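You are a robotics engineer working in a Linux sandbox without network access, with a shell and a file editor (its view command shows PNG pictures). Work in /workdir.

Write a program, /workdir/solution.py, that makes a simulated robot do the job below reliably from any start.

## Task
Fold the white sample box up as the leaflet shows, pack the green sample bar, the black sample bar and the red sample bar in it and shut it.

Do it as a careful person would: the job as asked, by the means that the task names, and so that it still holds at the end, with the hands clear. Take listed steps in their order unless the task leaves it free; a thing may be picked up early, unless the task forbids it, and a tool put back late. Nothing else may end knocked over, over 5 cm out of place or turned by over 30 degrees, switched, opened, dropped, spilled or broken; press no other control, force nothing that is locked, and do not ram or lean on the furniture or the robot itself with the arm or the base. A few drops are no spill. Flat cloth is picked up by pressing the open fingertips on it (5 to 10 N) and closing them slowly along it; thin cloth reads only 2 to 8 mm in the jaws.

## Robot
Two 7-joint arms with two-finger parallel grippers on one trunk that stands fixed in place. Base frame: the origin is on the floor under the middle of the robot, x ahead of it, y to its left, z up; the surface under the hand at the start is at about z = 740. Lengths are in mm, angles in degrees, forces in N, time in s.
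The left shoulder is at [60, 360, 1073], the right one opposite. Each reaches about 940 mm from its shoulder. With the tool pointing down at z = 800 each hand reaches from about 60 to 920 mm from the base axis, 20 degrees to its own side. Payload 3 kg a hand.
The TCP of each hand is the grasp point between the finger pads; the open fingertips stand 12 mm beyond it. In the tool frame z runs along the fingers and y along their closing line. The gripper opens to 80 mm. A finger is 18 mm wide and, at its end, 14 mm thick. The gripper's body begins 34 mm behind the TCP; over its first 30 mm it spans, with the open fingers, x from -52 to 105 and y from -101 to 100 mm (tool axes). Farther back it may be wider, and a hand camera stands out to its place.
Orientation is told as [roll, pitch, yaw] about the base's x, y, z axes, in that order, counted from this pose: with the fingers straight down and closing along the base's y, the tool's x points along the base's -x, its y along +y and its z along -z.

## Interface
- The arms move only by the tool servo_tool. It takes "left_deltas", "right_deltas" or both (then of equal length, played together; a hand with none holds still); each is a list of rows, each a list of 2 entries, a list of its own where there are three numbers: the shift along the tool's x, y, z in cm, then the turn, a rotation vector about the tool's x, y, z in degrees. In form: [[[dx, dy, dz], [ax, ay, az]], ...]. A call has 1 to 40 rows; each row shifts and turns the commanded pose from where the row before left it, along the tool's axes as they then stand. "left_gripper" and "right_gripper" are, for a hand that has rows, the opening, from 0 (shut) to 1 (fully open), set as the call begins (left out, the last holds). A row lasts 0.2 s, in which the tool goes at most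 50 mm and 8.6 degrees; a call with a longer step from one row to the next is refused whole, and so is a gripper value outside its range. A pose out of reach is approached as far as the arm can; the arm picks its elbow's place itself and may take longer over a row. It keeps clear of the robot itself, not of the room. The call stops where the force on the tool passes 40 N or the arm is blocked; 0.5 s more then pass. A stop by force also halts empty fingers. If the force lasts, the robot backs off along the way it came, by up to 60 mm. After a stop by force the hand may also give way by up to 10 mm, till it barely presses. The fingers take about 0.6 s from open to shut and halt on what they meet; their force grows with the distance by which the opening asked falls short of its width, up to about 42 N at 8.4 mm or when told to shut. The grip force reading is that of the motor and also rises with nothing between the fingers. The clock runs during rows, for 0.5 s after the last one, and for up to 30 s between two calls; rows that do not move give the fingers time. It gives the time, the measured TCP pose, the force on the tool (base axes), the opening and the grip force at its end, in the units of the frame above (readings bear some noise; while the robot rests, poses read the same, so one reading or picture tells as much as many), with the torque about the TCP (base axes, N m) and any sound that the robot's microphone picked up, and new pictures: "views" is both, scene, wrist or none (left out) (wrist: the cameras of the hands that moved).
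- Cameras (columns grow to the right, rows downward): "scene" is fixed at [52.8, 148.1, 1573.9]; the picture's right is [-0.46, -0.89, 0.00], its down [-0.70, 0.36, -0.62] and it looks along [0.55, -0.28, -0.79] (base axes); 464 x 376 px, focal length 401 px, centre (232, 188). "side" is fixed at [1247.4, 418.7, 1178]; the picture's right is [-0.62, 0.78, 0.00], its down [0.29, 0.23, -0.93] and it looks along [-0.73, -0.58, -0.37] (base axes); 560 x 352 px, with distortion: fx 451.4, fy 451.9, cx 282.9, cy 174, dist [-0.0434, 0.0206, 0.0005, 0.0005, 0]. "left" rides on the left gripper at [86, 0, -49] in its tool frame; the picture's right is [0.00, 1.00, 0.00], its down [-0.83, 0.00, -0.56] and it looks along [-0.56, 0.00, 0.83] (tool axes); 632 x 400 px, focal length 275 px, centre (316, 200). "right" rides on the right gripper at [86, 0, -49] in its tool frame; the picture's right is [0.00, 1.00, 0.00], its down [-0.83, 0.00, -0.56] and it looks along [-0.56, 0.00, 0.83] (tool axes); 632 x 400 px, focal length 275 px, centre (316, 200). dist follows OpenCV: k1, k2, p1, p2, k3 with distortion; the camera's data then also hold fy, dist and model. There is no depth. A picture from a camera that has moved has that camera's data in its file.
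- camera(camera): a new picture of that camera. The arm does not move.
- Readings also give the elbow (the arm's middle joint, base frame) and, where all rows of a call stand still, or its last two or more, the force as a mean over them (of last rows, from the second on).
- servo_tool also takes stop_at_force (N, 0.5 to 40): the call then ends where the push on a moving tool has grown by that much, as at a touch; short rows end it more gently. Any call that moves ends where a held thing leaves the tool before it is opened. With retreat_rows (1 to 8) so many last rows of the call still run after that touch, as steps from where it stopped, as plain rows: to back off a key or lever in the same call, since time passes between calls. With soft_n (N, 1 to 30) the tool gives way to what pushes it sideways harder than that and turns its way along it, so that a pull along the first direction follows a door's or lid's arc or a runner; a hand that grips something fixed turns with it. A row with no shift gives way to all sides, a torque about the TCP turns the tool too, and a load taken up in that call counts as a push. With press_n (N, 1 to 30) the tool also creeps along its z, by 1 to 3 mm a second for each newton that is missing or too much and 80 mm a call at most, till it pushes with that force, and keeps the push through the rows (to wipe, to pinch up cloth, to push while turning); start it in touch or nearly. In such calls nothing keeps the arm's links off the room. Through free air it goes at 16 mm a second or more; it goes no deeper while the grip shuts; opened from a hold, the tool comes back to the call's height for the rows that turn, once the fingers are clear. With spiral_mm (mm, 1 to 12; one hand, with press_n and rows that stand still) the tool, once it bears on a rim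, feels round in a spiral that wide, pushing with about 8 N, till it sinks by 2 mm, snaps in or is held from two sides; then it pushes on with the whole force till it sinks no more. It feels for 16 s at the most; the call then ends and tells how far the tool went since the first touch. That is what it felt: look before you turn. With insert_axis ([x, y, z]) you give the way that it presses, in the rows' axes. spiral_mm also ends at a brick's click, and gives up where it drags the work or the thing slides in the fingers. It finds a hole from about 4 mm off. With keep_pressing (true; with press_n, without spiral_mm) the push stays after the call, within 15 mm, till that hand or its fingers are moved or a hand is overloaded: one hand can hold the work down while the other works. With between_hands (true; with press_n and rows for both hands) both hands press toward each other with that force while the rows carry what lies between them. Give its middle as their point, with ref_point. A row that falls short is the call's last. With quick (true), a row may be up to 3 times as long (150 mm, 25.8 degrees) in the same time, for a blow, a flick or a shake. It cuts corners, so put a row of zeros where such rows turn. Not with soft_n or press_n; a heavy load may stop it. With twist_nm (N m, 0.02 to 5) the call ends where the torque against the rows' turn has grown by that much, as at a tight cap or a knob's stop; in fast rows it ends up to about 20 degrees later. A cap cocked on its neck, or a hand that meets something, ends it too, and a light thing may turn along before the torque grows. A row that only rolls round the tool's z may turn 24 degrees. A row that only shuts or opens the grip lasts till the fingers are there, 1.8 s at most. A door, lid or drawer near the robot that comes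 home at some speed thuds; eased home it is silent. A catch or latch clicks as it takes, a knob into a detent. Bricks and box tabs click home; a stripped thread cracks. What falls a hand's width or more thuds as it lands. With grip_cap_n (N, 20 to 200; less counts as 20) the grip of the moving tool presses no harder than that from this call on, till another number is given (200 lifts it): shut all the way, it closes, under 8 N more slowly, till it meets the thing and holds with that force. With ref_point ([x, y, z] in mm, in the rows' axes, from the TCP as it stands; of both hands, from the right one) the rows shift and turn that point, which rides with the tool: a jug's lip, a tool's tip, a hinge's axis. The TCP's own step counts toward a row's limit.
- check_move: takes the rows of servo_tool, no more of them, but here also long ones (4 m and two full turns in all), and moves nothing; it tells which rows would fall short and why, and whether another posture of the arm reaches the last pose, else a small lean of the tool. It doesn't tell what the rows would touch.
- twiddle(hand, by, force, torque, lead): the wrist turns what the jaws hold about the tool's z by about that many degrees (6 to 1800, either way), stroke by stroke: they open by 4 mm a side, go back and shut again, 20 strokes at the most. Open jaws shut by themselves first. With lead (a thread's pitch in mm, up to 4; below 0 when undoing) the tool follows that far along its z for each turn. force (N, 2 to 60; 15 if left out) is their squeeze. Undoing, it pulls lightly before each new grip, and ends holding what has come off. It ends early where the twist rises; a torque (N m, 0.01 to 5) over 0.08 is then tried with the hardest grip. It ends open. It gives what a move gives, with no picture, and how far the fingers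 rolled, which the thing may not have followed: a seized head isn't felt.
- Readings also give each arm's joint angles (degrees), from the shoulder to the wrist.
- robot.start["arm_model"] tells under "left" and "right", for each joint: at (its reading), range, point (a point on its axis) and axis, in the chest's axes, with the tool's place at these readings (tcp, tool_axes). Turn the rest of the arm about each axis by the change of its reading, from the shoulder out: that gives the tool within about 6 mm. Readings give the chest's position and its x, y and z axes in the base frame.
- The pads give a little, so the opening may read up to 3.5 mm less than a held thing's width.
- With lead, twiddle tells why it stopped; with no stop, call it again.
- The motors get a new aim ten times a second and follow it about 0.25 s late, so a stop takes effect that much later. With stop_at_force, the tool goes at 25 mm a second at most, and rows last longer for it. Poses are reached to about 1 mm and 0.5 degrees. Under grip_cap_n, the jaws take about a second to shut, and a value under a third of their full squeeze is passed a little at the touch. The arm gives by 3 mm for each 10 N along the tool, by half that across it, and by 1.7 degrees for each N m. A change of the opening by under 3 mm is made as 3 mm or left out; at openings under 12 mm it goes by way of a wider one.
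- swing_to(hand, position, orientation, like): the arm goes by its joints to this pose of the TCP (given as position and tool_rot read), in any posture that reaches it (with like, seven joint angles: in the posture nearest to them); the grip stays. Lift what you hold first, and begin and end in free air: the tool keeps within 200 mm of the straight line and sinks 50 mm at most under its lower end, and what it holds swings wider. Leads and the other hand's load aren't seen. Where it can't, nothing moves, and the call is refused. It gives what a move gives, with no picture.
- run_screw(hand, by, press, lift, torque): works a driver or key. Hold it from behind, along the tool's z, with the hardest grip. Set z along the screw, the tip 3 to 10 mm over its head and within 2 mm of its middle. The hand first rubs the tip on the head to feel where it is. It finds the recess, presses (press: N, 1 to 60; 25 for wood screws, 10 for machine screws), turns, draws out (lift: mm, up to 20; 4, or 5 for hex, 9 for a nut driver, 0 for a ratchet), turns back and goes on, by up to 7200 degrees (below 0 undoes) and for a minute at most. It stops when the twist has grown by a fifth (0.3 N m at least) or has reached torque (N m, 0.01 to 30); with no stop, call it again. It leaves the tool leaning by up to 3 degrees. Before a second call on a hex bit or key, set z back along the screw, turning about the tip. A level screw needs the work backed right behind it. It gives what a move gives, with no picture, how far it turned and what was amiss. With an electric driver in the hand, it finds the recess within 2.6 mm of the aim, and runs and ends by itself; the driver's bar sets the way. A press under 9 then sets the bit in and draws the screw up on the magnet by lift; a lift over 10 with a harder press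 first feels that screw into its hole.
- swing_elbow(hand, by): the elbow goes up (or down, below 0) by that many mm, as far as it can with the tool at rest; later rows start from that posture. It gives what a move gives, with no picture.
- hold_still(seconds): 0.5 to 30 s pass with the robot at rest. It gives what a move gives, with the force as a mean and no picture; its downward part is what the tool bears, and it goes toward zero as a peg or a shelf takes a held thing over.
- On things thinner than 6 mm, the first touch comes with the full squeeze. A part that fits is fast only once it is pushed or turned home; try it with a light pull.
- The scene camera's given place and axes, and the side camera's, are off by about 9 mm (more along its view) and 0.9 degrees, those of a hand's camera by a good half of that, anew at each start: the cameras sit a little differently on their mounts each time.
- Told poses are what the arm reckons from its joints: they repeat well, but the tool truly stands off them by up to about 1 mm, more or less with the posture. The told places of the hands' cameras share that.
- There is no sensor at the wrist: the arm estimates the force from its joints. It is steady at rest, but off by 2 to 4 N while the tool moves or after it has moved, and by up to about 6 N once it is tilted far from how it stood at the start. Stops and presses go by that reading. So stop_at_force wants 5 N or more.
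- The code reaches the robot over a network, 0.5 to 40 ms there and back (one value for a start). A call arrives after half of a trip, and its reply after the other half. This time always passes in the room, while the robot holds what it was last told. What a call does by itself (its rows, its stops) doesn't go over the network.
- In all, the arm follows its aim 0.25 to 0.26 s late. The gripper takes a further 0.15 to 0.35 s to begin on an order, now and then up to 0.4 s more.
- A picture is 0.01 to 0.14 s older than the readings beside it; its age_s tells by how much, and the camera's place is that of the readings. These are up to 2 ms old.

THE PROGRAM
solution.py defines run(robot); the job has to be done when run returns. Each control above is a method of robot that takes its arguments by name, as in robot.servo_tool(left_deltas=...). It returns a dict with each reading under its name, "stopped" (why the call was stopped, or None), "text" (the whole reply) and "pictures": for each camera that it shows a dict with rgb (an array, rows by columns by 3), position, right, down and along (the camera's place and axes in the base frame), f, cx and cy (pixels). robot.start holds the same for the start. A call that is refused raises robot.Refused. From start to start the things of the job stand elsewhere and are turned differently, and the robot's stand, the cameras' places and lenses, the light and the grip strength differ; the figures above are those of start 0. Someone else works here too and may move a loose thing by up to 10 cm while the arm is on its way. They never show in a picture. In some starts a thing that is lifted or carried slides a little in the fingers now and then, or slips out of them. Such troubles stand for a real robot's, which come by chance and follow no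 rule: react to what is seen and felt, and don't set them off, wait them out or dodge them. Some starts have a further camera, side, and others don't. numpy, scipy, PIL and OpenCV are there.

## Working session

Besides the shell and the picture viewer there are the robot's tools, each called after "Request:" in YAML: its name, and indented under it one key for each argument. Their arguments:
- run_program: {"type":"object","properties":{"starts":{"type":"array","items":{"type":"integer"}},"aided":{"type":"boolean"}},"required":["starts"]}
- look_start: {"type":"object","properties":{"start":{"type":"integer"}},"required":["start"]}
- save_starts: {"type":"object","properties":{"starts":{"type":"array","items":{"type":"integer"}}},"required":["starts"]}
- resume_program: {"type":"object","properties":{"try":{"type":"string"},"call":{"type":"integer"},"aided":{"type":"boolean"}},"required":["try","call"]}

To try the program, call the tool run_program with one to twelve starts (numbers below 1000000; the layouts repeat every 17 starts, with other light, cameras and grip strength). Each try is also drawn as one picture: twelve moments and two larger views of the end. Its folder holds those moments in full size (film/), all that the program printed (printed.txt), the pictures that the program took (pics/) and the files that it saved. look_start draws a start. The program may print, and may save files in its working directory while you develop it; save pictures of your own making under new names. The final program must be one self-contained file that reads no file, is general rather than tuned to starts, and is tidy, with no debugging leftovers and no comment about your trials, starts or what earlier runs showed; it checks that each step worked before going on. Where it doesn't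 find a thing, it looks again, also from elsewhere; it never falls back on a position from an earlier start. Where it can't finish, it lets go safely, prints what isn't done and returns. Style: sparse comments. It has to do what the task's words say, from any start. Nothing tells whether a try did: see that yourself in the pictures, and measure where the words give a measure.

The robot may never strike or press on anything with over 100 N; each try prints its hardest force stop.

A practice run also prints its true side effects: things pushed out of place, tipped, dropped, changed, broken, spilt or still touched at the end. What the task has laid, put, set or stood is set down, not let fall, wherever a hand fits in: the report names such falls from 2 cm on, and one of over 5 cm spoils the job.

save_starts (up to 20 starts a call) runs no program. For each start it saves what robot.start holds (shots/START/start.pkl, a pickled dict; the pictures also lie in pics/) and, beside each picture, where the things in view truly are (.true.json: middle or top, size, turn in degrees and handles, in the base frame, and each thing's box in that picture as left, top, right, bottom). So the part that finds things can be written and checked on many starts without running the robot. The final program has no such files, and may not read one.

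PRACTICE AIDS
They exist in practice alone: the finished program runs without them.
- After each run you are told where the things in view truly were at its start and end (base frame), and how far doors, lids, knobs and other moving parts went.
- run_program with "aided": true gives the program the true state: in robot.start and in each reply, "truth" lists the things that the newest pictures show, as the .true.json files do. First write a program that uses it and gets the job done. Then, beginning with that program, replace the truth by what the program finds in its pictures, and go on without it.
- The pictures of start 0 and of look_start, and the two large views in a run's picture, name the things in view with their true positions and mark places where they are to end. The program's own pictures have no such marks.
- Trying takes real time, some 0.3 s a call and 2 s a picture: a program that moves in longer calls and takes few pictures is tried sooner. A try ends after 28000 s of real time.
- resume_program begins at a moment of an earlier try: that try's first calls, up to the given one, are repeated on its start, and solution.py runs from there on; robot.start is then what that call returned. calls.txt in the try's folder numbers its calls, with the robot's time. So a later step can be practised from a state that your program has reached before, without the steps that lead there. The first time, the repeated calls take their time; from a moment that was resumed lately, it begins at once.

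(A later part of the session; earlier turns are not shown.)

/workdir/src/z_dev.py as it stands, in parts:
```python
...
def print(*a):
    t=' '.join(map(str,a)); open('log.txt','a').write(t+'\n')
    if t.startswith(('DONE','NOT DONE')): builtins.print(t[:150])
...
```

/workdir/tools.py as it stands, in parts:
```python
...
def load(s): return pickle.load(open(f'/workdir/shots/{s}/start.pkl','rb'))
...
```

```bash
cd /workdir && sed -n 360,705p src/c_job.py
```

```text
        arms.go(s, self.box.pose((-140, 130 * s, 150), sideways(s, 13)), grip=0)
        held = self.pinch_front(-s, -55 * s, 20)
        arms.go(s, pose(start, 105, 8), pose(start, 70, 8), step=25)
        arms.go(s, pose(start, 40, 8), guard=12)
        arms.go(s, *[pose(a) for a in np.linspace(start, top, 14)], rest=2)
        arms.wait(4)
        arms.go(s, *[pose(a) for a in np.linspace(top, 85, 7)], pose(85, 40, 4), pose(85, 115, 4))
        self.unpinch(-s, held)
        self.angle['ear', s, -1] = 91

    def at_front(self, u, z, tilt=0, y=0, lean=0):
        """Left hand astride the front wall; y picks the point across the fingertips."""
        return self.box.pose((u, 24, z), ry(tilt) @ sideways(1, lean), (0, y, 12))

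    def is_rolled(self):
        return self.angle['front'] > 76  # only its tabs keep the wall from springing back

    def is_locked(self):
        return self.is_rolled() and self.arms.clicks >= (2 if self.attempt < 3 else 1)

    def fold_front(self):
        arms, at = self.arms, self.at_front
        self.mishaps = [{'front': 45, 'top': 50, 'inner': inner} for inner in (20, 60)] + [{'front': 30}]
        if self.is_rolled():
            arms.go(1, at(73.5, 100), at(73.5, 58), grip=40, step=30)
            arms.go(1, at(73.5, 8), guard=15)
        else:
            arms.clicks = 0
            edge = folded(self.angle)[list(PANELS).index('inner'), :, 1].mean(0)[::2] - (BASE_U, CARD / 2)
            if bearing(edge) < 65:
                self.lift_front(edge)
            else:
                self.right_front()
            for z, tilt, width in ((35, 25, 40), (33, 15, 36), (31, 5, 33), (27, 0, 28), (18, 0, 26), (8, 0, 26)):
                arms.go(1, at(78.5, z, tilt, width / 2), grip=width, rest=3, guard=25)
            for tilt, width, grip in ((0, 22, 16), (6, 19, 10), (6, 15, 6), (0, 11, 4)):
                arms.go(1, at(78.5, 8, tilt, width / 2), grip=grip, rest=6, guard=25)
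        self.angle.update(LOCKED)
        self.seat_tabs()
        if arms.clicks >= 2:
            self.mishaps = []

    def lift_front(self, edge):
        """Raises the wall by its free edge; the leading finger carries that over till the trailing one meets the wall."""
        arms, at = self.arms, self.at_front
        start, holder = bearing(edge) if bearing(edge) > 6 else 0, rz(-42) @ ry(-12) @ sideways(-1, 17)
        self.lift_edge(1, (BASE_U, 24), 0, np.linalg.norm(edge), sideways(1), start, (-42, -4, holder, 22))
        lift = [(cs(a), 82 - max(0, a - 25) * 0.2) for a in np.arange(start + 2, 72, 2.5)]
        arms.go(1, *[at(BASE_U + r * c, CARD / 2 + r * s - 2 * c, 0, -14) for (c, s), r in lift])
        arms.go(1, at(86, 70, 5, -33), grip=38, rest=3)
        arms.go(1, *[at(*key, -33) for key in ((65, 70, 15), (50, 66, 22), (38, 59, 25), (31, 54, 25))], guard=25)
        arms.go(1, at(79, 35, 35, 22), grip=44, rest=3, guard=25)
        arms.go(-1, self.box.pose((-50, -12, 25), holder), self.box.pose((-100, -120, 110), holder))

    def right_front(self):
        """Stands a half rolled wall up from outside, with all of it between the open fingers."""
        def pose(a, gap=0, width=80):
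            (c, s), off = cs(a), 3 + gap
            return self.at_front(BASE_U + 36 * c + off * s, max(CARD / 2 + 36 * s - off * c, 21),
                                 np.interp(a, (60, 90), (35, 43)), width / 2, 13)

        arms, start = self.arms, min(self.angle['front'], 80)
        entry = pose(start, 9)
        self.hold_down(-1, -165, -20, sideways(-1, 6), 18, shifted(entry, 90 * UP))
        arms.go(1, shifted(entry, 55 * UP + self.box.axes @ vec(15, 0, 0)), grip=80, rest=3)
        arms.go(1, entry, guard=12)
        arms.go(1, *[pose(a) for a in np.linspace(start, 90, 12)], guard=25)
        for width in (68, 56, 44):
            arms.go(1, pose(90, 0, width), grip=width, rest=3, guard=25)
        arms.go(1, self.at_front(79, 35, 35, 22), rest=1, guard=25)

    def seat_tabs(self):
        """The left hand rocks the squeezed double wall to start the tabs in their slots; the right presses them home."""
        def above(v, z):
            return self.box.pose((64, v, z), ry(5) @ sideways(-1, 39))

        arms, at = self.arms, self.at_front
        if arms.grip(1, 0) > 12:
            arms.go(1, at(73.5, 12), grip=28, rest=3)
            arms.grip(1, 0, 6)
        if not 7 < arms.read(1, 'grip_width') < 14:
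            raise Blocked('the double wall is not between the fingers')
        aside = self.box.axes @ vec(0, min(-140 - self.box.local(arms.tip(-1))[1], 0), 0)
        arms.go(-1, arms.raised(-1, 20), shifted(arms.raised(-1, 30), aside), self.stand_by(-1), grip=0)
        arms.straighten(-1, self.stand_by(-1))
        arms.go(-1, above(-120, 110), above(-70, 73))
        arms.go(-1, above(-70, 60), guard=15)
        arms.go(1, at(73.5, 2), at(73.5, 2, -10), step=2, rest=2)
        arms.lean({-1: -UP}, 14, 8, 22)
        arms.go(1, at(73.5, 8, -10), grip=20, rest=4)
        arms.go(1, at(73.5, 14), grip=70, rest=3)
        if arms.clicks < 2:
            arms.lean({-1: -UP}, 18, 2, 14)
        arms.go(1, at(73.5, 100, lean=10), step=25)
        arms.go(-1, above(-70, 68), above(-80, 110), step=20)

    # The lid

    def on_wing(self, s, back, lid, v, depth, lean, tilt=0):
        """Shut fingers with the inner edge of their tips at v, `depth` inside the lid's plane."""
        u, z = on_lid(back, lid, 108, depth)
        return self.box.pose((u, s * v, z), ry(tilt) @ sideways(s, lean), (-9, 0, 12))

    def behind_wing(self, s, back, lid, v, lean, out=0):
        """Fingertips against the outside of a wing that flares from the lid."""
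        c, n = cs(min(self.angle['wing', s], 62))
        depth = ((v - LID_V) * n - CARD / 2) / c - 14 * cs(back + lid)[1]
        return self.on_wing(s, back, lid, v + out, depth, lean)

    def raise_back(self):
        arms, start = self.arms, max(self.angle['back'] - 8, 0)
        entry = self.behind_wing(1, start, 0, 106, 40, 35)
        arms.go(1, shifted(entry, 130 * UP), grip=0)
        held = self.pinch_front(-1, -55, 20)
        arms.go(1, entry, step=25)
        keys = (start, 0, 106, 40), (start + 20, 0, 103, 40), (60, 3, 102, 38), (92, 12, 102, 35)
        arms.go(1, *[self.behind_wing(1, *key) for key in [keys[0]] + ramp(*keys, n=8)], step=10, rest=2)
        arms.wait(5)
        away = self.behind_wing(1, 35, 0, 102, 38, 45)
        arms.go(1, *[self.behind_wing(1, *key) for key in ramp(keys[-1], (35, 0, 102, 38), n=10)], away,
                shifted(away, 130 * UP))
        self.unpinch(-1, held)
        self.angle['back'] = 48

    def is_shut(self):
        return self.angle['back'] > 82 and self.angle['lid'] > 85 and min(self.angle['wing', s] for s in HANDS) > 60

    def shut(self):
        if self.angle['back'] < 78 or self.angle['lid'] < 60:
            self.lower_lid()
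        else:
            self.press_lid()

    def lower_lid(self):
        """Takes the lid by its wings, squeezes them square and leads them in between the sides."""
        arms, back, lid = self.arms, self.angle['back'] - 8, self.angle['lid']
        entry = {s: self.behind_wing(s, back, lid, 104, 38, 38) for s in HANDS}
        arms.move({s: [shifted(entry[s], 90 * UP), entry[s]] for s in HANDS}, grip=0, step=25)
        keys = (back, lid, 104, 38), (90, 10, 107, 30)
        arms.move({s: [self.behind_wing(s, *key) for key in [keys[0]] + ramp(*keys, n=16)] for s in HANDS}, step=10)
        arms.move({s: [self.on_wing(s, 90, 10, 94, 2, 30)] for s in HANDS}, step=3)
        squeeze = arms.lean({s: self.box.axes @ vec(0, -s, 0) for s in HANDS}, 8, 2, 12)
        if squeeze is None:
            raise Blocked('the lid is not between the fingers')
        keys = ramp((10, 0), (35, 22), (55, 30), (76, 30))
        arms.move({s: [self.on_wing(s, 90, a, 94 - squeeze, 2, 30, tilt) for a, tilt in keys] for s in HANDS}, rest=2)
        away = {s: self.on_wing(s, 90, 76, 118, 2, 30, 30) for s in HANDS}
        arms.move({s: [away[s]] for s in HANDS}, step=5)
        arms.move({s: [shifted(away[s], 110 * UP)] for s in HANDS}, step=25)
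        self.angle.update(back=90, lid=76)
        self.angle.update({('wing', s): 88 for s in HANDS})

    def press_lid(self):
        arms, h = self.arms, 1 if self.box.xy[1] > 0 else -1
        u, z = on_lid(self.angle['back'], self.angle['lid'], 115, -CARD)
        arms.go(h, self.box.pose((u, 0, z + 70), rz(0)), self.box.pose((u, 0, z + 22), rz(0)), grip=0, step=30)
        arms.go(h, self.box.pose((42, 0, 39), rz(0)), feel=12)
        arms.wait(2)
        arms.go(h, arms.raised(h, 60), self.box.pose((71, 0, 54), rz(0)), step=8)
        arms.lean({h: -UP}, 15, 8, 20)
        arms.go(h, arms.raised(h, 70), step=8)
        self.angle['lid'] = 90

    # The bars

    def in_box(self, bar):
        corners = (outline(bar, BAR[:2] / 2) - self.box.xy) @ self.box.axes[:2, :2]
        return bar.level and bool((np.abs(corners) < (60, 84)).all())

    def packed(self, name):
        for key, bar in list(self.bars.items()):
            if any(picture.shows(bar) for picture in self.pictures):
                self.note_bar(self.pictures, key)
        bar = self.bars.get(name)
        if bar is None or not self.in_box(bar):
            return False
        v = self.box.local(bar.origin)[1]
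        return SLOTS[name] == 0 or (v / SLOTS[name] > 0.88 and abs(wrap(bar.yaw - self.box.yaw, 180)) < 12)

    def room_for(self, name, bar):
        """The least gap between the open fingers round a bar and the other bars and the walls."""
        tips, shanks = outline(bar, (10, 42)), outline(bar, (11, 50))
        gaps = [gap_to(tips, other, BAR[:2] / 2).min() for key, other in self.bars.items() if key != name]
        walls = gap_to(shanks, self.box, (BASE_U, BASE_V))
        return min(gaps + [-walls.max() - 3 if gap_to(bar.xy, self.box, (BASE_U, BASE_V)) < 0 else walls.min() - 8])

    def nearer_hand(self, xy):
        h = min(HANDS, key=lambda h: np.linalg.norm(xy - shoulder(h)))
        return h, np.linalg.norm(xy - shoulder(h))

    def clearance(self, pose):
        """How far the hand's body keeps from the leaflets and from what lies on the table, up to 25 mm."""
        points = pose[0] + HAND @ pose[1].T
        gaps = [25, points[:, 2].min() - TABLE - 10]
        for leaflet in self.leaflets:
            x, y, z = (leaflet.local(points) @ rx(-60)).T
            gaps.append(np.linalg.norm(np.maximum([np.abs(x) - 211, -y - 302, z], 0), axis=0).min())
        return min(gaps)

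    def grasp(self, h, bar):
        """The hand's turn, in the bar's frame, for gripping it across its width."""
        yaw = -h * bar.yaw + h * bearing(bar.xy - shoulder(h))
        turns = [(rz(half), wrap(yaw + half - 70) + 70) for half in (0, 180)]
        return max(((turn, self.clearance(bar.pose((0, 0, 6), turn)) - abs(at - 110) / 40) for turn, at in turns if -75 < at < 212),
                   key=lambda option: option[1])

    def pack(self, name):
        if name not in self.bars:
            for x in (660, 540, 740):
                self.scan_bars(x)
                if name in self.bars:
                    return
            raise Blocked('the bar is not to be seen')
        bar = self.bars[name]
        h, distance = self.nearer_hand(bar.xy)
        outer = [self.box.local(self.bars[key].origin)[1] for key in SLOTS if SLOTS[key] and key in self.bars]
        near_box = gap_to(bar.xy, self.box, (BASE_U, BASE_V)) < 0
        if SLOTS[name] == 0 and len(outer) == 2 and min(map(abs, outer)) < 56 and not near_box:
            self.spread(h, np.mean(outer))
        elif bar.level and (distance > REACH or name in self.crowded or self.room_for(name, bar) < 2
                            or self.grasp(h, bar)[1] < 12):
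            self.slide_bar(h, name)
        else:
            self.carry_bar(h, name)

    def stand_by(self, h):
        return Frame(*self.box.xy).pose((-30, 250 * h, 330), sideways(h))

    def hover(self, h, name, pose):
        """Moves over a bar and looks again, as it may have been moved. Returns the bar and the picture."""
        arms, before = self.arms, self.bars[name]
        arms.move({h: [arms.raised(h, 200), shifted(pose, 70 * UP), pose], -h: [self.stand_by(-h)]}, rest=1)
        picture = self.eyes.picture(h)
        bar = self.note_bar([picture], name)
        if bar is None:
            raise Blocked('the bar is no longer there')
        if np.linalg.norm(bar.xy - before.xy) > 12 or abs(wrap(bar.yaw - before.yaw)) > 12:
            raise Blocked('the bar has moved')
        return bar, picture

    def slide_bar(self, h, name):
        """Draws a bar to a spot where it can be gripped, with a fingertip on its top."""
        def pose(xy, z, twist=0, lean=0):
            d = xy - shoulder(h)
            tilt = np.clip((np.linalg.norm(d) - 755) / 2.8, 0, 42)
            return ROOM.pose((*xy, z + 9), rz(bearing(d)) @ rx(-lean) @ ry(-tilt) @ rz(h * (twist - 180)), (0, 0, 3))

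        def stance(places):
            return max(grid((0, -25, 25, 50, 75), (0, 10, 20)),
                       key=lambda how: min(self.clearance(pose(xy, top, *how)) for xy in places) - np.abs(how) @ (0.03, 0.2))

        arms, bar = self.arms, self.bars[name]
        top = bar.z + BAR[2]
        arms.grip(h, 0, 0)
        bar, picture = self.hover(h, name, pose(bar.xy + (shoulder(h) - bar.xy) * 0.03, 120, *stance([bar.xy])))
        by = self.free_spot(name, bar, picture) - bar.xy
        way = bar.xy + by * (4 / np.linalg.norm(by) + np.linspace(0, 1, int(np.linalg.norm(by) / 8) + 2)[:, None])
        how = stance(way)
        arms.go(h, pose(way[0], top + 100, *how), pose(way[0], top + 30, *how), step=25)
        arms.go(h, pose(way[0], top + 8, *how), guard=12)
        if not arms.go(h, pose(way[0], top - 8, *how), step=1.2, feel=6):
            raise Blocked('no bar under the finger')
        z = (arms.aim[h][0] + arms.aim[h][1][:, 2] * 3)[2] - TABLE - 9 - 2
        self.bars[name] = Bar(*(bar.xy + by), bar.yaw, bar.z)
        self.crowded.discard(name)
        arms.go(h, *[pose(xy, z, *how) for xy in way], rest=1)

    def free_spot(self, name, bar, picture):
        """The nearest spot within reach that has room for the hand and a clear way to it."""
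        others = [other for key, other in self.bars.items() if key != name]
        inside = gap_to(bar.xy, self.box, (BASE_U, BASE_V)) < 0
        clutter = (1 - picture.wood) * ~picture.cover([bar.world(HALO)]) * (not inside)
        best, least = None, np.inf
        for by in grid(range(-220, 61, 10), range(-120, 121, 10)):
            there = Bar(*(bar.xy + by), bar.yaw, bar.z)
            h, distance = self.nearer_hand(there.xy)
            if distance > REACH - 18 or np.linalg.norm(by) < (35 if name in self.crowded else 10):
                continue
            way = np.vstack([outline(bar, BAR[:2] / 2 + 2) + by * t for t in np.linspace(0.2, 1, 5)])
            swept = np.vstack([way, outline(there, (10, 42))])
            rub = (sum(max(0, 2 - gap_to(way, other, BAR[:2] / 2).min()) for other in others)
                   + picture.pick(clutter, picture.project(np.c_[swept, np.full(len(swept), TABLE + 4)])).sum() / 2
                   + max(0, way[:, 1].max() + 5 - self.left_edge) * (not inside))
            tight = max(0, 8 - self.room_for(name, there)) + max(0, 20 - self.grasp(h, there)[1])
            cost = np.linalg.norm(by) + 10 * rub + 30 * tight
            if cost < least:
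                best, least = there.xy, cost
        if best is None:
            raise Stuck('the bar is out of reach')
        return best

    def spread(self, h, v):
        """Pushes the two outer bars apart by opening the fingers between them."""
        def pose(v, z):
            return self.box.pose((-3, v, z), rz(-180 * h))

        arms = self.arms
        arms.move({h: [shifted(pose(v, 200), self.box.axes @ vec(60, 0, 0)), pose(v, 30)], -h: [self.stand_by(-h)]}, grip=0)
        arms.go(h, pose(v, 8), guard=10)
        arms.go(h, pose(0, 8), step=4)
        arms.grip(h, 52, 5)
        arms.go(h, pose(0, 70), shifted(pose(0, 200), self.box.axes @ vec(60, 0, 0)), grip=44, step=25)

    def carry_bar(self, h, name):
        def over(z):
            return bar.pose((0, 0, z), turn)

        def slot(z):
            return self.box.pose((-3, SLOTS[name], z), rz(-180 * h))

        arms, bar = self.arms, self.bars[name]
        turn, _ = self.grasp(h, bar)
        arms.grip(h, 54, 0)
        bar, _ = self.hover(h, name, over(110))
        arms.go(h, over(55))
        self.crowded.add(name)
        arms.go(h, over(6), guard=12)
        self.crowded.discard(name)
        if not 34 < arms.grip(h, 0, 5) < 44:
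            raise Blocked('the bar is not between the fingers')
        del self.bars[name]
        high = 60 if bar.level else 85
        lifted = shifted(over(6), UP * (high - 6 - bar.z))
        try:
            arms.go(h, lifted, slot(high), slot(32), step=25, carry=True)
            arms.go(h, slot(5), feel=7, carry=True)
            if arms.tip(h)[2] > TABLE + 20:
                raise Blocked('something lies in the bar\'s place')
        except Blocked:
            if 34 < arms.read(h, 'grip_width') < 44 and arms.grip(h, 0) > 34:
                arms.go(h, arms.raised(h, high), lifted, shifted(over(6), 20 * UP), step=20)
                arms.go(h, over(2), feel=7)
            raise
        arms.grip(h, 47)
        self.bars[name] = Bar(*slot(0)[0][:2], self.box.yaw, CARD)
        arms.go(h, slot(70), shifted(slot(200), self.box.axes @ vec(60, 0, 0)), grip=47, step=25)


def run(robot):
    job = Job(robot)
    try:
        job.work()
        print('The box is folded, packed and shut.')
    except (Stuck, Blocked, robot.Refused) as why:
        job.let_go()
        print(f'Not done: {job.doing} and what follows it ({why}).')
```

```bash
cd /workdir && cat src/z_dev.py mk.py t9.py lk.py; cat lg.sh odd.sh; ls runs | tail -20
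```

```text
# ---- dev shim
import pickle, time, copy, builtins
def print(*a):
    t=' '.join(map(str,a)); open('log.txt','a').write(t+'\n')
    if t.startswith(('DONE','NOT DONE')): builtins.print(t[:150])
NAMES={'front':'front wall','top':'wall top','inner':'inner wall','back':'back wall','lid':'lid','flap':'lid flap'}
SHORT={'front':'fw','top':'wt','inner':'iw','back':'bw','lid':'lid','flap':'lf'}
for s_,n_,c_ in ((1,'right','+'),(-1,'left','-')):
    NAMES.update({('side',s_):n_+' side',('wing',s_):n_+' lid wing',('ear',s_,1):n_+' front ear',('ear',s_,-1):n_+' back ear'})
    SHORT.update({('side',s_):'s'+c_,('wing',s_):'w'+c_,('ear',s_,1):'fe'+c_,('ear',s_,-1):'be'+c_})
np.set_printoptions(precision=0,suppress=True,linewidth=200)
def truebox(T,old=None):
    b=T.get('white sample box')
    if b is None: return old
    c=np.array(b['centre'][:2]); d=[]
    for a,z in (('right side','left side'),('right front ear','left front ear'),('right back ear','left back ear')):
        a,z=(T.get('white sample box '+k) for k in (a,z))
        if a and z and abs(a['now']-z['now'])<20: d.append(np.array(a['pivot'][:2])-z['pivot'][:2])
    y0=wrap(b['yaw']-90,180); yaw=bearing(np.sum(d,0))-90 if d else y0
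    return Frame(*c,np.clip(yaw,y0-.5,y0+.5))
class Spy:
    def __init__(s,robot,n=0):
        s.r=robot; s.start=robot.start; s.Refused=robot.Refused; s.n=n; s.T={}; s.all={}; s.shots=[]; s.t=0; s.verbose=False
    def __getattr__(s,name):
        f=getattr(s.r,name)
        def g(**k):
            s.n+=1; r=f(**k); s.t=r.get('time',s.t)
            if name=='camera':
                new={t['name']:t for t in r.get('truth',[])}; s.T.update(new); s.all.update(new); s.shots.append((s.n,k['camera']))
            else:
                s.T={}
                if r.get('stopped') and not (s.job.doing.startswith('packing') and 'as was asked' in r['stopped']): print('   !',s.n,r['stopped'][:70])
                if 'out of reach' in r.get('text',''): print('   ?',s.n,[l[:300] for l in r['text'].splitlines() if 'out of reach' in l])
                if 'passed its limit' in (r.get('stopped') or ''):
                    for h in HANDS: print('     ',HANDS[h],np.array(r[HANDS[h]+'_position']),np.array(r[HANDS[h]+'_joint angles']),np.array(r[HANDS[h]+'_ft_force']),np.array(r[HANDS[h]+'_moment'])*10)
                    for c in ('scene','side'):
                        if c in s.start['pictures'] or s.verbose:
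                            try: s.n+=1; s.r.camera(camera=c)
                            except s.Refused: s.n-=1
                if s.job.box is not None:
                    b=s.job.box; import traceback
                    w=[x for x in traceback.extract_stack()[:-1] if x.name not in('go','move','servo','grip','wait','<lambda>','lean','g')][-1]
                    o=''
                    for h in HANDS:
                        if 1:
                            R=Rotation.from_euler('xyz',r[HANDS[h]+'_tool_rot'],degrees=True).as_matrix()@DOWN
                            o+=f" {HANDS[h][0].upper()}{b.local(r[HANDS[h]+'_position']+R@TIP)} F{np.array(r[HANDS[h]+'_ft_force'])@b.axes} g{r[HANDS[h]+'_grip_width']:.0f}"
                    if s.verbose>1:
                        q=s.r.camera(camera='scene'); s.n+=1; T={t['name']:t for t in q.get('truth',[])}
                        o+=' '+' '.join(f"{SHORT[p]}={T['white sample box '+NAMES[p]]['now']:.0f}" for p in WATCH if 'white sample box '+NAMES[p] in T)
                        if 'white sample box' in T: o+=f" box{b.local(T['white sample box']['centre'])[:2]}"
                    print('     >',s.n,w.name,' '.join(o.split()),*[l for l in r['text'].splitlines() if 'heard' in l])
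                    open('joints.txt','a').write(repr((s.n,w.name,[list(map(float,r[HANDS[h]+'_joint angles'])) for h in HANDS]))+'\n')
            return r
        return g
def run(robot):
    state=None
    if RESUME: state=[l for l in pickle.load(open(f'/workdir/runs/{RESUME[0]}/looks.pkl','rb')) if l['call']<=RESUME[1]][-1]
    spy=Spy(robot,RESUME[1] if RESUME else 0); job=spy.job=Job(spy); job.doing='survey'; job.attempt=0; E=job.eyes; looks=[]; last={}
    true_angle=dict.fromkeys(HINGES,0.0)
    KEEP=('box','angle','seen','bars','left_edge','near_edge','locked','leaflets')
    def truth_box(pictures,box,angle,*a):
        angle=angle[0] if isinstance(angle,list) else angle
        return truebox(spy.T,box),{p:float(spy.T.get('white sample box '+NAMES[p],{'now':angle[p]})['now']) for p in HINGES}
    def truth_bar(pictures,name,*a,**k):
        t=spy.T.get(name+' sample bar')
        if t is None: print('   no truth for',name); t=spy.all.get(name+' sample bar')
        return t and Bar(*t['centre'][:2],a[1].yaw+wrap(t['yaw']+90-a[1].yaw,180),t['foot_top_z'][0]-TABLE)
    if 'box' in TRUTH: E.read_box=truth_box
    if 'bar' in TRUTH: E.find_bar=truth_bar
    elif 'truth' in robot.start:
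        fb=E.find_bar
        def find_bar(pictures,name,*a,**k):
            b=fb(pictures,name,*a,**k); t=spy.T.get(name+' sample bar')
            if t:
                e=None if b is None else np.r_[b.xy-t['centre'][:2],b.z+TABLE-t['foot_top_z'][0],wrap(b.yaw-t['yaw']-90,180)]
                if (e is not None and np.abs(e).max()>5) or (e is None and (len(pictures)==1 or t['centre'][0]<job.box.xy[0]+170)): print('   bar error',spy.n,name,e,t['centre'],t['tilt'])
            return b
        E.find_bar=find_bar
    look=job.look
    def look2(**k):
        before=dict(box=(*job.box.xy,job.box.yaw),angle=dict(job.angle)); t0=time.process_time(); look(**k); cpu=time.process_time()-t0
        tb,ta=truth_box(None,job.box,job.angle) if spy.T else (job.box,job.angle)
        ch=' '.join(f'{SHORT[p]}={ta[p]:.0f}' for p in HINGES if abs(ta[p]-last.get(p,0))>=3)
        for p in HINGES:
            if abs(ta[p]-last.get(p,0))>=3: last[p]=ta[p]
        err=' '.join(f'{SHORT[p]}{job.angle[p]-ta[p]:+.0f}' for p in HINGES if abs(job.angle[p]-ta[p])>(8 if p not in ('top','inner') else 25))
        e=np.r_[job.box.xy-tb.xy,job.box.yaw-tb.yaw]
        if np.abs(e*[1,1,2]).max()>2.4: err+=f' box{e}'
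        print(spy.n,f'{spy.t:.0f}s',job.doing.split(' ',1)[-1][-14:],job.attempt,f'({tb.xy[0]:.0f},{tb.xy[1]:.0f},{tb.yaw:.0f})',ch,'ERR '+err if err else '',f'cpu{cpu:.0f}' if cpu>20 else '')
        looks.append(dict(call=spy.n,shots=spy.shots[-len(job.pictures):],before=before,truth=dict(spy.T),doing=job.doing,cams={h:dict(copy.deepcopy(vars(c))) for h,c in E.cameras.items()},clicks=job.arms.clicks,
            state={k:dump(getattr(job,k,None)) for k in KEEP}))
        pickle.dump(looks,open('looks.pkl','wb'))
    def dump(x):
        if isinstance(x,Bar): return ('B',*x.values)
        if isinstance(x,Frame): return ('F',*x.xy,x.yaw,x.z)
        if isinstance(x,dict): return {k:dump(v) for k,v in x.items()}
        return [dump(v) for v in x] if isinstance(x,list) else x
    def undump(x):
        if isinstance(x,tuple): return (Frame if x[0]=='F' else Bar)(*x[1:])
        if isinstance(x,dict): return {k:undump(v) for k,v in x.items()}
        return [undump(v) for v in x] if isinstance(x,list) else x
    job.look=look2
    pic=E.picture; shots=[]
    def picture(h):
        p=pic(h); shots.append((spy.n,h,job.doing,{k:v for k,v in spy.T.items() if 'bar' in k or 'leaflet' in k or k=='white sample box'})); pickle.dump(shots,open('shots.pkl','wb')); return p
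    E.picture=picture
    fl=E.find_leaflets
    def find_leaflets(P):
        L=fl(P); l=spy.all.get('sample box leaflet'); l=l and Frame(*l['centre'][:2],l['yaw']+180); (len(L)<2 or l is None or np.linalg.norm(L[0].world((211,0,0))[:2]-l.world((211,96.5,0))[:2])>8) and print('   leaflets',[x.world((211,0,0))[:2] for x in L],l and (l.world((211,96.5,0))[:2],round(wrap(l.yaw)))); return L
    E.find_leaflets=find_leaflets
    step=job.step
    def step2(name,*a,**k):
        if any(x in name for x in STOP): raise Stuck('dev stop')
        spy.verbose=max([v for x,v in VERBOSE.items() if x in name],default=0); step(name,*a,**k)
    job.step=step2
    if state:
        for k,v in state['state'].items(): setattr(job,k,undump(v))
        for h in HANDS: vars(E.cameras[h]).update(state['cams'][h])
        job.arms.clicks=state['clicks']; job.survey=lambda:None
        if 'front' in state['doing'] and not job.locked: job.mishaps=[{'front': 45, 'top': 50, 'inner': i} for i in (20, 60)]
    try: experiment(job,spy) if 'experiment' in globals() else job.work(); print('DONE',round(spy.t))
    except (Stuck,Blocked,robot.Refused) as why: job.let_go(); print('NOT DONE',job.doing,why)
    except Exception as why:
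        import traceback; print(traceback.format_exc()[-900:]); print('NOT DONE crash',repr(why))
"python mk.py [truth=box,bar] [resume=RUN:CALL] [stop=a,b] [verbose=a:1,b:2] [watch=bw,lid] | final"
import sys
o=dict(a.split('=') for a in sys.argv[1:] if '=' in a); L=lambda k:[x for x in o.get(k,'').split(',') if x]
src=''.join(open(f'/workdir/src/{f}.py').read() for f in ('a_base','b_eyes','c_job'))
if 'final' not in sys.argv:
    r=o.get('resume'); r=r and (r.split(':')[0],int(r.split(':')[1]))
    src+=open('/workdir/src/z_dev.py').read()+f"\nTRUTH={L('truth')}; RESUME={r}; STOP={L('stop')}; VERBOSE={ {x.split(':')[0]:int(x.split(':')[1]) for x in L('verbose')} }\nWATCH=[p for p in HINGES if SHORT[p] in {L('watch')}]\n"
src+=open(o['exp']).read() if 'exp' in o else ''
compile(src,'solution.py','exec'); open('/workdir/solution.py','w').write(src)
"python t9.py RUN colour call... : sheet of pictures and marble maps"
from lk import *
import sys
r=Run(sys.argv[1]); k=sys.argv[2]; rows=[]
for n in map(int,sys.argv[3:]):
    p=r.pics([n])[0]; im=cv2.imread(r.by[n][0])[:268]
    m=(np.dstack([p.marble[k],p.glare*0.6,p.wood*0.4])*255).astype(np.uint8)
    rows.append(np.hstack([im,m]))
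cv2.imwrite('v/a.png',np.vstack(rows))
from vt import *
import glob,json
from tools import pic
def undump(x):
    if isinstance(x,tuple): return (Frame if x[0]=='F' else Bar)(*x[1:])
    if isinstance(x,dict): return {k:undump(v) for k,v in x.items()}
    return [undump(v) for v in x] if isinstance(x,list) else x
class Run:
    def __init__(s,name):
        s.name=name; s.d=f'/workdir/runs/{name}'; s.looks=pickle.load(open(s.d+'/looks.pkl','rb')); s.shots=pickle.load(open(s.d+'/shots.pkl','rb'))
        s.files=sorted(f for f in glob.glob(s.d+'/pics/*.png') if f.endswith(('left.png','right.png')) and '/000_' not in f)
        s.files.sort(key=lambda f:int(f.split('/')[-1].split('_')[0])); assert len(s.files)==len(s.shots),(len(s.files),len(s.shots))
        s.by={n:(f,h) for (n,h,_,_),f in zip(s.shots,s.files)}
        s.E=Eyes(R())
        A=s.pics([n for n,*_ in s.shots[:6]]); s.E.calibrate(A,truebox(s.looks[0]['truth']) if s.looks[0]['truth'] else undump(s.looks[0]['state']['box']))
    def pics(s,calls): return pics(s.E,[dict(pic(s.by[n][0]),hand=s.by[n][1]) for n in calls])
    def look(s,i):
        l=s.looks[i]; T=l['truth']; st=undump(l['state'])
        ang={p:float(T['white sample box '+NAMES[p]]['now']) if 'white sample box '+NAMES[p] in T else None for p in HINGES}
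        return s.pics([n for n,_ in l['shots']]),Frame(*l['before']['box']),dict(l['before']['angle']),truebox(T) if 'white sample box' in T else None,ang,st
    def bars(s,i):
        T=s.looks[i]['truth']; return {k:Bar(*T[k+' sample bar']['centre'][:2],T[k+' sample bar']['yaw']+90,T[k+' sample bar']['foot_top_z'][0]-TABLE) for k in SLOTS if k+' sample bar' in T}
#!/bin/bash
# lg.sh RUN [from to] : summary, or call lines
for d in /workdir/runs/$1*; do echo "== $(basename $d)"
if [ -z "$2" ]; then grep -v '^     >' $d/log.txt | cut -c1-170; else awk -v a=$2 -v b=$3 '$1==">" && $2>=a && $2<=b' $d/log.txt | cut -c7-170; fi; done
#!/bin/bash
# odd.sh RUN : anomalies only
for d in /workdir/runs/$1*; do echo "== $(basename $d)"
grep -v '^     >' $d/log.txt | awk '/^[0-9]+ [0-9]+s /{ if ($0 ~ /ERR|cpu/ || ($0 !~ / bar |the lid/ && $0 ~ / [2-9] \(/) || $0 ~ / bar [4-9] \(|the lid [3-9] \(/) print; next} {print}' | cut -c1-150; done
055_start8
056_start8
057_start8
058_start8
059_start3
060_start3
061_start3
062_start8
063_start0
063_start10
063_start11
063_start14
063_start4
063_start5
064_start1
064_start11
064_start15
064_start3
064_start4
064_start7
```

```bash
cd /workdir && ./lg.sh 064_start7 | tail -40; python t9.py 064_start7 black 351 369
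```

```text
74 155s up a side 1 (505,55,-0) s-=78  
89 197s in an ear 1 (505,55,-0) be+=79  
104 238s in an ear 1 (506,55,-0) be-=79  
118 279s in an ear 1 (506,54,-0) s+=75 fe+=80  
131 319s in an ear 1 (506,55,-0) fe-=80  
177 406s the front wall 1 (506,55,0) fw=89 wt=81 iw=98 s+=89 fe+=90 s-=89 fe-=90  
186 425s a back ear 0 (574,55,0)   
200 454s a back ear 1 (574,54,1) be+=93  
214 483s a back ear 1 (575,53,1) be-=91  
238 538s up the flap 1 (580,62,4) lf=98  
247 557s up a wing 0 (575,55,0)   
265 594s up a wing 1 (576,55,1) w+=47  
284 637s up a wing 1 (576,55,-0) w-=44  
293 655s the back wall 0 (546,55,0)   
308 696s the back wall 1 (547,55,1) bw=38  
314 709s the back wall 1 (547,55,1)   
324 731s the green bar 1 (547,55,1)   
334 750s the green bar 2 (547,55,1)   
348 777s the green bar 3 (547,54,1)   
   bar error 351 black None [883.0, -52.0, 749.0] 0
packing the black bar: the bar is no longer there
360 799s the black bar 1 (547,54,1)   
366 812s the black bar 2 (547,54,1)   
   bar error 369 black None [883.0, -52.0, 749.0] 0
packing the black bar: the bar is no longer there
378 832s the black bar 3 (547,54,1)   
384 846s the black bar 4 (547,54,1)   
   bar error 387 black None [883.0, -52.0, 749.0] 0
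packing the black bar: the bar is no longer there
396 865s the black bar 5 (547,54,1)   
402 879s the black bar 6 (547,54,1)   
   bar error 405 black None [883.0, -52.0, 749.0] 0
packing the black bar: the bar is no longer there
414 899s the black bar 7 (547,54,1)   
421 913s the black bar 8 (547,54,1)   
   bar error 424 black None [883.0, -52.0, 749.0] 0
packing the black bar: the bar is no longer there
433 932s the black bar 9 (547,54,1)   
440 948s the black bar 10 (547,54,1)   
NOT DONE packing the black bar it did not work after several tries
```

View /workdir/v/a.png

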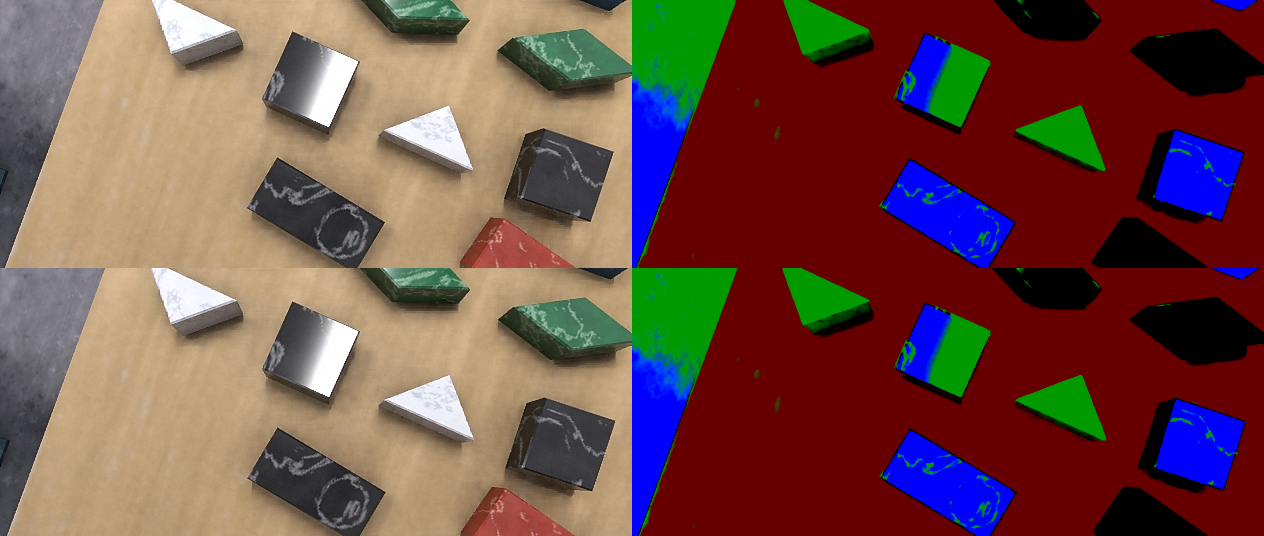

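```bash
cd /workdir; ./odd.sh 064 | grep -v "held thing left"; ./lg.sh 064_start4 | tail -22
```

```text
== 064_start1
408 918s the lid 1 (552,-42,-0) bw=87 lid=77 w+=87 w-=87 ERR lf-24 w-+9 
423 952s the lid 2 (553,-42,-0) lid=92 ERR lf-36 w+-12 w-+9 
DONE 952
== 064_start11
packing the red bar: the bar has moved
416 913s the red bar 4 (547,60,0)   
429 940s the red bar 5 (547,60,0)   
446 976s the lid 1 (551,61,-0) bw=88 lid=76 w+=87 w-=87 ERR lf-21 
DONE 1008
== 064_start15
   ! 142 stopped in row 2 (right hand): the force on the tool passed its limit 
      left [681.  26. 752.] [ 30.  53.  -2.  86.   2.  41. -64.] [1. 0. 0.] [-0.  2.  2.]
      right [456.  -0. 759.] [ 39.  33.  -4. 127. -81.   6.  68.] [ 0. -1.  7.] [-4. -0. -1.]
rolling over the front wall: stopped in row 2 (right hand): the force on the tool passed its limit at 40 N (the readings are from after the stop); the
154 361s the front wall 1 (500,7,-0)   cpu30
201 477s the front wall 2 (501,7,-1) fw=89 wt=80 iw=99 s+=89 fe+=90 s-=89 fe-=90  
312 726s up a wing 2 (578,8,2) w+=50  
368 871s the back wall 2 (544,6,-0) bw=44  
374 886s the back wall 2 (544,6,-0)   
469 1080s the lid 1 (549,3,-1) bw=88 lid=76 w+=87 w-=87 ERR lf+11 
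484 1111s the lid 2 (549,3,-1) lid=92 ERR lf-34 w+-10 w--10 
DONE 1111
== 064_start3
75 156s up a side 1 (505,-101,-2) s-=78 ERR s+-10 
   ! 333 stopped in row 1 (right hand): the force on the tool passed its limit 
      left [ 513.  157. 1082.] [ 20.  -9.   4. 127.   0.  62. -67.] [-0.  0. -0.] [-0. -2. -0.]
      right [ 540. -131.  760.] [   1.   34.   21.  127.  -30.   23. -134.] [-1.  0. -1.] [-0. -2. -1.]
378 858s the lid 1 (546,-92,0) bw=87 lid=76 w+=87 w-=87 ERR lf-22 w++9 
392 889s the lid 2 (547,-92,0) lid=92 ERR lf-37 w+-11 w--9 
DONE 889
== 064_start4
packing the black bar: no bar under the finger
396 887s the black bar 4 (543,-94,0)   
411 909s the black bar 5 (543,-94,0)   
417 925s the black bar 6 (543,-94,0)   
431 953s the black bar 7 (543,-94,0)   
478 1052s the lid 1 (548,-96,-1) bw=88 lid=76 w+=87 be-=97 w-=87 ERR lf-22 w++9 w-+9 
492 1083s the lid 2 (548,-96,-1) lid=92 lf=68 ERR w+-9 
DONE 1083
== 064_start7
   bar error 351 black None [883.0, -52.0, 749.0] 0
packing the black bar: the bar is no longer there
   bar error 369 black None [883.0, -52.0, 749.0] 0
packing the black bar: the bar is no longer there
384 846s the black bar 4 (547,54,1)   
   bar error 387 black None [883.0, -52.0, 749.0] 0
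packing the black bar: the bar is no longer there
396 865s the black bar 5 (547,54,1)   
402 879s the black bar 6 (547,54,1)   
   bar error 405 black None [883.0, -52.0, 749.0] 0
packing the black bar: the bar is no longer there
414 899s the black bar 7 (547,54,1)   
421 913s the black bar 8 (547,54,1)   
   bar error 424 black None [883.0, -52.0, 749.0] 0
packing the black bar: the bar is no longer there
433 932s the black bar 9 (547,54,1)   
NOT DONE packing the black bar it did not work after several tries
290 663s the back wall 0 (545,-94,-0)   
305 701s the back wall 1 (543,-94,0) bw=36  
312 718s the back wall 1 (543,-94,0)   
323 741s the green bar 1 (543,-94,0)   
335 764s the green bar 2 (543,-94,0)   
349 792s the green bar 3 (543,-94,0)   
packing the black bar: no bar under the finger
365 820s the black bar 1 (543,-94,0)   
376 845s the black bar 2 (543,-94,0)   
386 867s the black bar 3 (543,-94,0)   
396 887s the black bar 4 (543,-94,0)   
   ! 403 stopped in row 4 (right hand): the held thing left the tool; the comma
packing the black bar: stopped in row 4 (right hand): the held thing left the tool; the commanded pose is now the measured one
411 909s the black bar 5 (543,-94,0)   
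417 925s the black bar 6 (543,-94,0)   
431 953s the black bar 7 (543,-94,0)   
439 971s the red bar 1 (544,-96,-0)   
449 991s the red bar 2 (544,-96,-0)   
462 1020s the red bar 3 (544,-96,-0)   
478 1052s the lid 1 (548,-96,-1) bw=88 lid=76 w+=87 be-=97 w-=87 ERR lf-22 w++9 w-+9 
492 1083s the lid 2 (548,-96,-1) lid=92 lf=68 ERR w+-9 
DONE 1083
```

```bash
cd /workdir && ./lg.sh 064_start4 349 412; python - <<'E'
import pickle
L=pickle.load(open('/workdir/runs/064_start4/looks.pkl','rb'))
for l in L:
    if 345<l['call']<432: print(l['call'],[round(float(x)) for x in l['state']['bars'].get('black',('',0))[1:]], (lambda t:t and (t['centre'],t['yaw'],t['tilt']))(l['truth'].get('black sample bar')))
E
```

```text
== 064_start4
 350 slide_bar L[-50. 135. 280.] F[-0. 0. -0.] g0 R[ -50. -135. 280.] F[-0. 0. 0.] g0
 351 hover L[-32. 250. 330.] F[-1. 0. -1.] g0 R[ 324. -118. 120.] F[-1. 1. 1.] g0
 353 slide_bar L[-32. 249. 330.] F[-0. -0. -1.] g0 R[ 350. -112. 50.] F[-1. 0. 1.] g0
 354 slide_bar L[-32. 250. 330.] F[-0. -0. -1.] g0 R[ 350. -112. 28.] F[ 1. 1. -1.] g0
 355 slide_bar L[-32. 250. 330.] F[-0. -0. -1.] g0 R[ 350. -112. 11.] F[-0. 0. 1.] g0
 356 let_go L[-32. 249. 330.] F[-0. 0. -1.] g0 R[ 324. -117. 54.] F[-0. 1. -0.] g0
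 357 let_go L[-32. 249. 330.] F[-0. 0. -0.] g0 R[ 325. -116. 199.] F[1. 1. 0.] g0
 358 view L[-52. 133. 281.] F[-1. 0. 0.] g0 R[ -50. -135. 280.] F[-0. 2. 0.] g0
 359 straighten L[-51. 134. 280.] F[-1. -0. 0.] g0 R[ -49. -135. 280.] F[-0. 2. 0.] g0
 362 view L[ 50. 135. 380.] F[-1. -1. -0.] g0 R[ 51. -135. 380.] F[-0. 1. -0.] g0
 363 straighten L[ 50. 135. 380.] F[-0. -2. -0.] g0 R[ 51. -135. 380.] F[-0. 2. 0.] g0
 366 slide_bar L[ 50. 135. 380.] F[-0. -2. 0.] g0 R[ 51. -135. 380.] F[-0. 2. 0.] g0
 367 hover L[-31. 250. 329.] F[-1. -1. -2.] g0 R[335. -60. 121.] F[-1. 1. -0.] g0
 369 slide_bar L[-31. 250. 330.] F[-1. -1. -1.] g0 R[360. -53. 50.] F[ 0. 1. -0.] g0
 370 slide_bar L[-31. 250. 330.] F[-1. -1. -1.] g0 R[360. -52. 27.] F[-1. 1. -0.] g0
 371 slide_bar L[-31. 250. 330.] F[-1. -1. -1.] g0 R[360. -53. 25.] F[1. 2. 1.] g0
 372 slide_bar L[-31. 250. 330.] F[-1. -1. -2.] g0 R[245. -62. 20.] F[-0. 2. -2.] g0
 373 view L[-50. 135. 280.] F[-0. -0. -0.] g0 R[ -49. -135. 279.] F[-1. 2. 0.] g0
 374 straighten L[-50. 135. 280.] F[-0. -1. -0.] g0 R[ -50. -135. 280.] F[-1. 1. -1.] g0
 377 slide_bar L[-50. 134. 280.] F[-0. -1. -0.] g0 R[ -49. -136. 280.] F[-1. 1. -0.] g0
 378 hover L[-30. 250. 330.] F[-0. -1. 0.] g0 R[317. -58. 120.] F[-1. 1. 1.] g0
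 380 slide_bar L[-30. 250. 330.] F[ 0. -1. 1.] g0 R[342. -51. 49.] F[ 0. 1. -1.] g0
 381 slide_bar L[-31. 250. 330.] F[ 0. -1. 1.] g0 R[342. -51. 27.] F[-0. 1. 1.] g0
 382 slide_bar L[-31. 250. 330.] F[-0. -1. 0.] g0 R[342. -51. 23.] F[0. 1. 1.] g0
 383 slide_bar L[-31. 250. 330.] F[-0. -1. 0.] g0 R[247. -73. 20.] F[-0. 1. -1.] g0
 384 view L[-50. 135. 280.] F[ 0. -0. -1.] g0 R[ -50. -135. 280.] F[-0. 1. 1.] g0
 387 slide_bar L[-50. 135. 280.] F[ 0. 0. -1.] g0 R[ -50. -135. 280.] F[-0. 1. 1.] g0
 388 hover L[-31. 250. 329.] F[-0. 1. -0.] g0 R[258. -72. 120.] F[-1. 1. 0.] g0
 390 slide_bar L[-31. 250. 329.] F[-1. 1. 0.] g0 R[281. -64. 48.] F[-1. 1. 0.] g0
 391 slide_bar L[-31. 250. 329.] F[-1. 1. 0.] g0 R[281. -64. 26.] F[-1. 1. 0.] g0
 392 slide_bar L[-31. 250. 329.] F[-1. 1. 0.] g0 R[281. -64. 20.] F[-1. 1. 0.] g0
 393 slide_bar L[-31. 250. 329.] F[-0. 1. 0.] g0 R[249. -76. 18.] F[1. 1. 1.] g0
 394 view L[-51. 135. 281.] F[-2. -2. 0.] g0 R[ -50. -135. 280.] F[-1. 1. 0.] g0
 397 carry_bar L[-51. 135. 280.] F[-2. -1. -0.] g0 R[ -51. -135. 280.] F[-1. 1. -1.] g54
 398 hover L[-30. 250. 330.] F[ 0. 0. -1.] g0 R[249. -78. 110.] F[-1. 1. -1.] g54
 400 carry_bar L[-30. 250. 330.] F[-1. 0. -0.] g0 R[253. -78. 55.] F[ 0. 1. -0.] g54
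 401 carry_bar L[-30. 250. 330.] F[-1. 1. -0.] g0 R[252. -77. 7.] F[-0. 1. 1.] g54
 402 carry_bar L[-30. 250. 330.] F[-0. 0. -0.] g0 R[252. -77. 7.] F[-0. 1. 1.] g40
 403 carry_bar L[-30. 250. 330.] F[-0. 0. -1.] g0 R[234. -74. 60.] F[ 0. 2. -0.] g0
 404 let_go L[-30. 250. 330.] F[-0. 0. -1.] g0 R[234. -74. 110.] F[ 1. 1. -1.] g0
 405 let_go L[-30. 250. 330.] F[ 0. 0. -1.] g0 R[234. -75. 200.] F[-1. 1. -1.] g0
 406 view L[-50. 135. 280.] F[1. 1. 1.] g0 R[ -50. -135. 280.] F[-1. 2. -1.] g0
 409 view L[ 50. 136. 380.] F[-0. -1. -1.] g0 R[ 51. -135. 380.] F[-1. 1. -2.] g0
 412 view L[116. 12. 380.] F[-3. 1. -1.] g0 R[ 116. -288. 380.] F[ 0. 1. -0.] g0
349 [889, -208, 89, 0, 0, 0] ([893.0, -207.0, 749.0], 179.0, 0)
365 [892, -205, 89, 0, 0, 0] ([902.0, -149.0, 749.0], -180.0, 0)
376 [792, -156, 91, 0, 0, 0] ([885.0, -147.0, 749.0], -178.0, 0)
386 [795, -166, 92, 0, 0, 0] ([826.0, -162.0, 749.0], 179.0, 0)
396 [796, -170, 89, 0, 0, 0] ([796.0, -173.0, 749.0], 179.0, 0)
411 [0] ([795.0, -173.0, 749.0], 180.0, 0)
417 [792, -173, 90, 0, 0, 0] ([795.0, -173.0, 749.0], 180.0, 0)
431 [541, -135, 0, 3, 0, 0] ([541.0, -135.0, 752.0], -90.0, 0)
```

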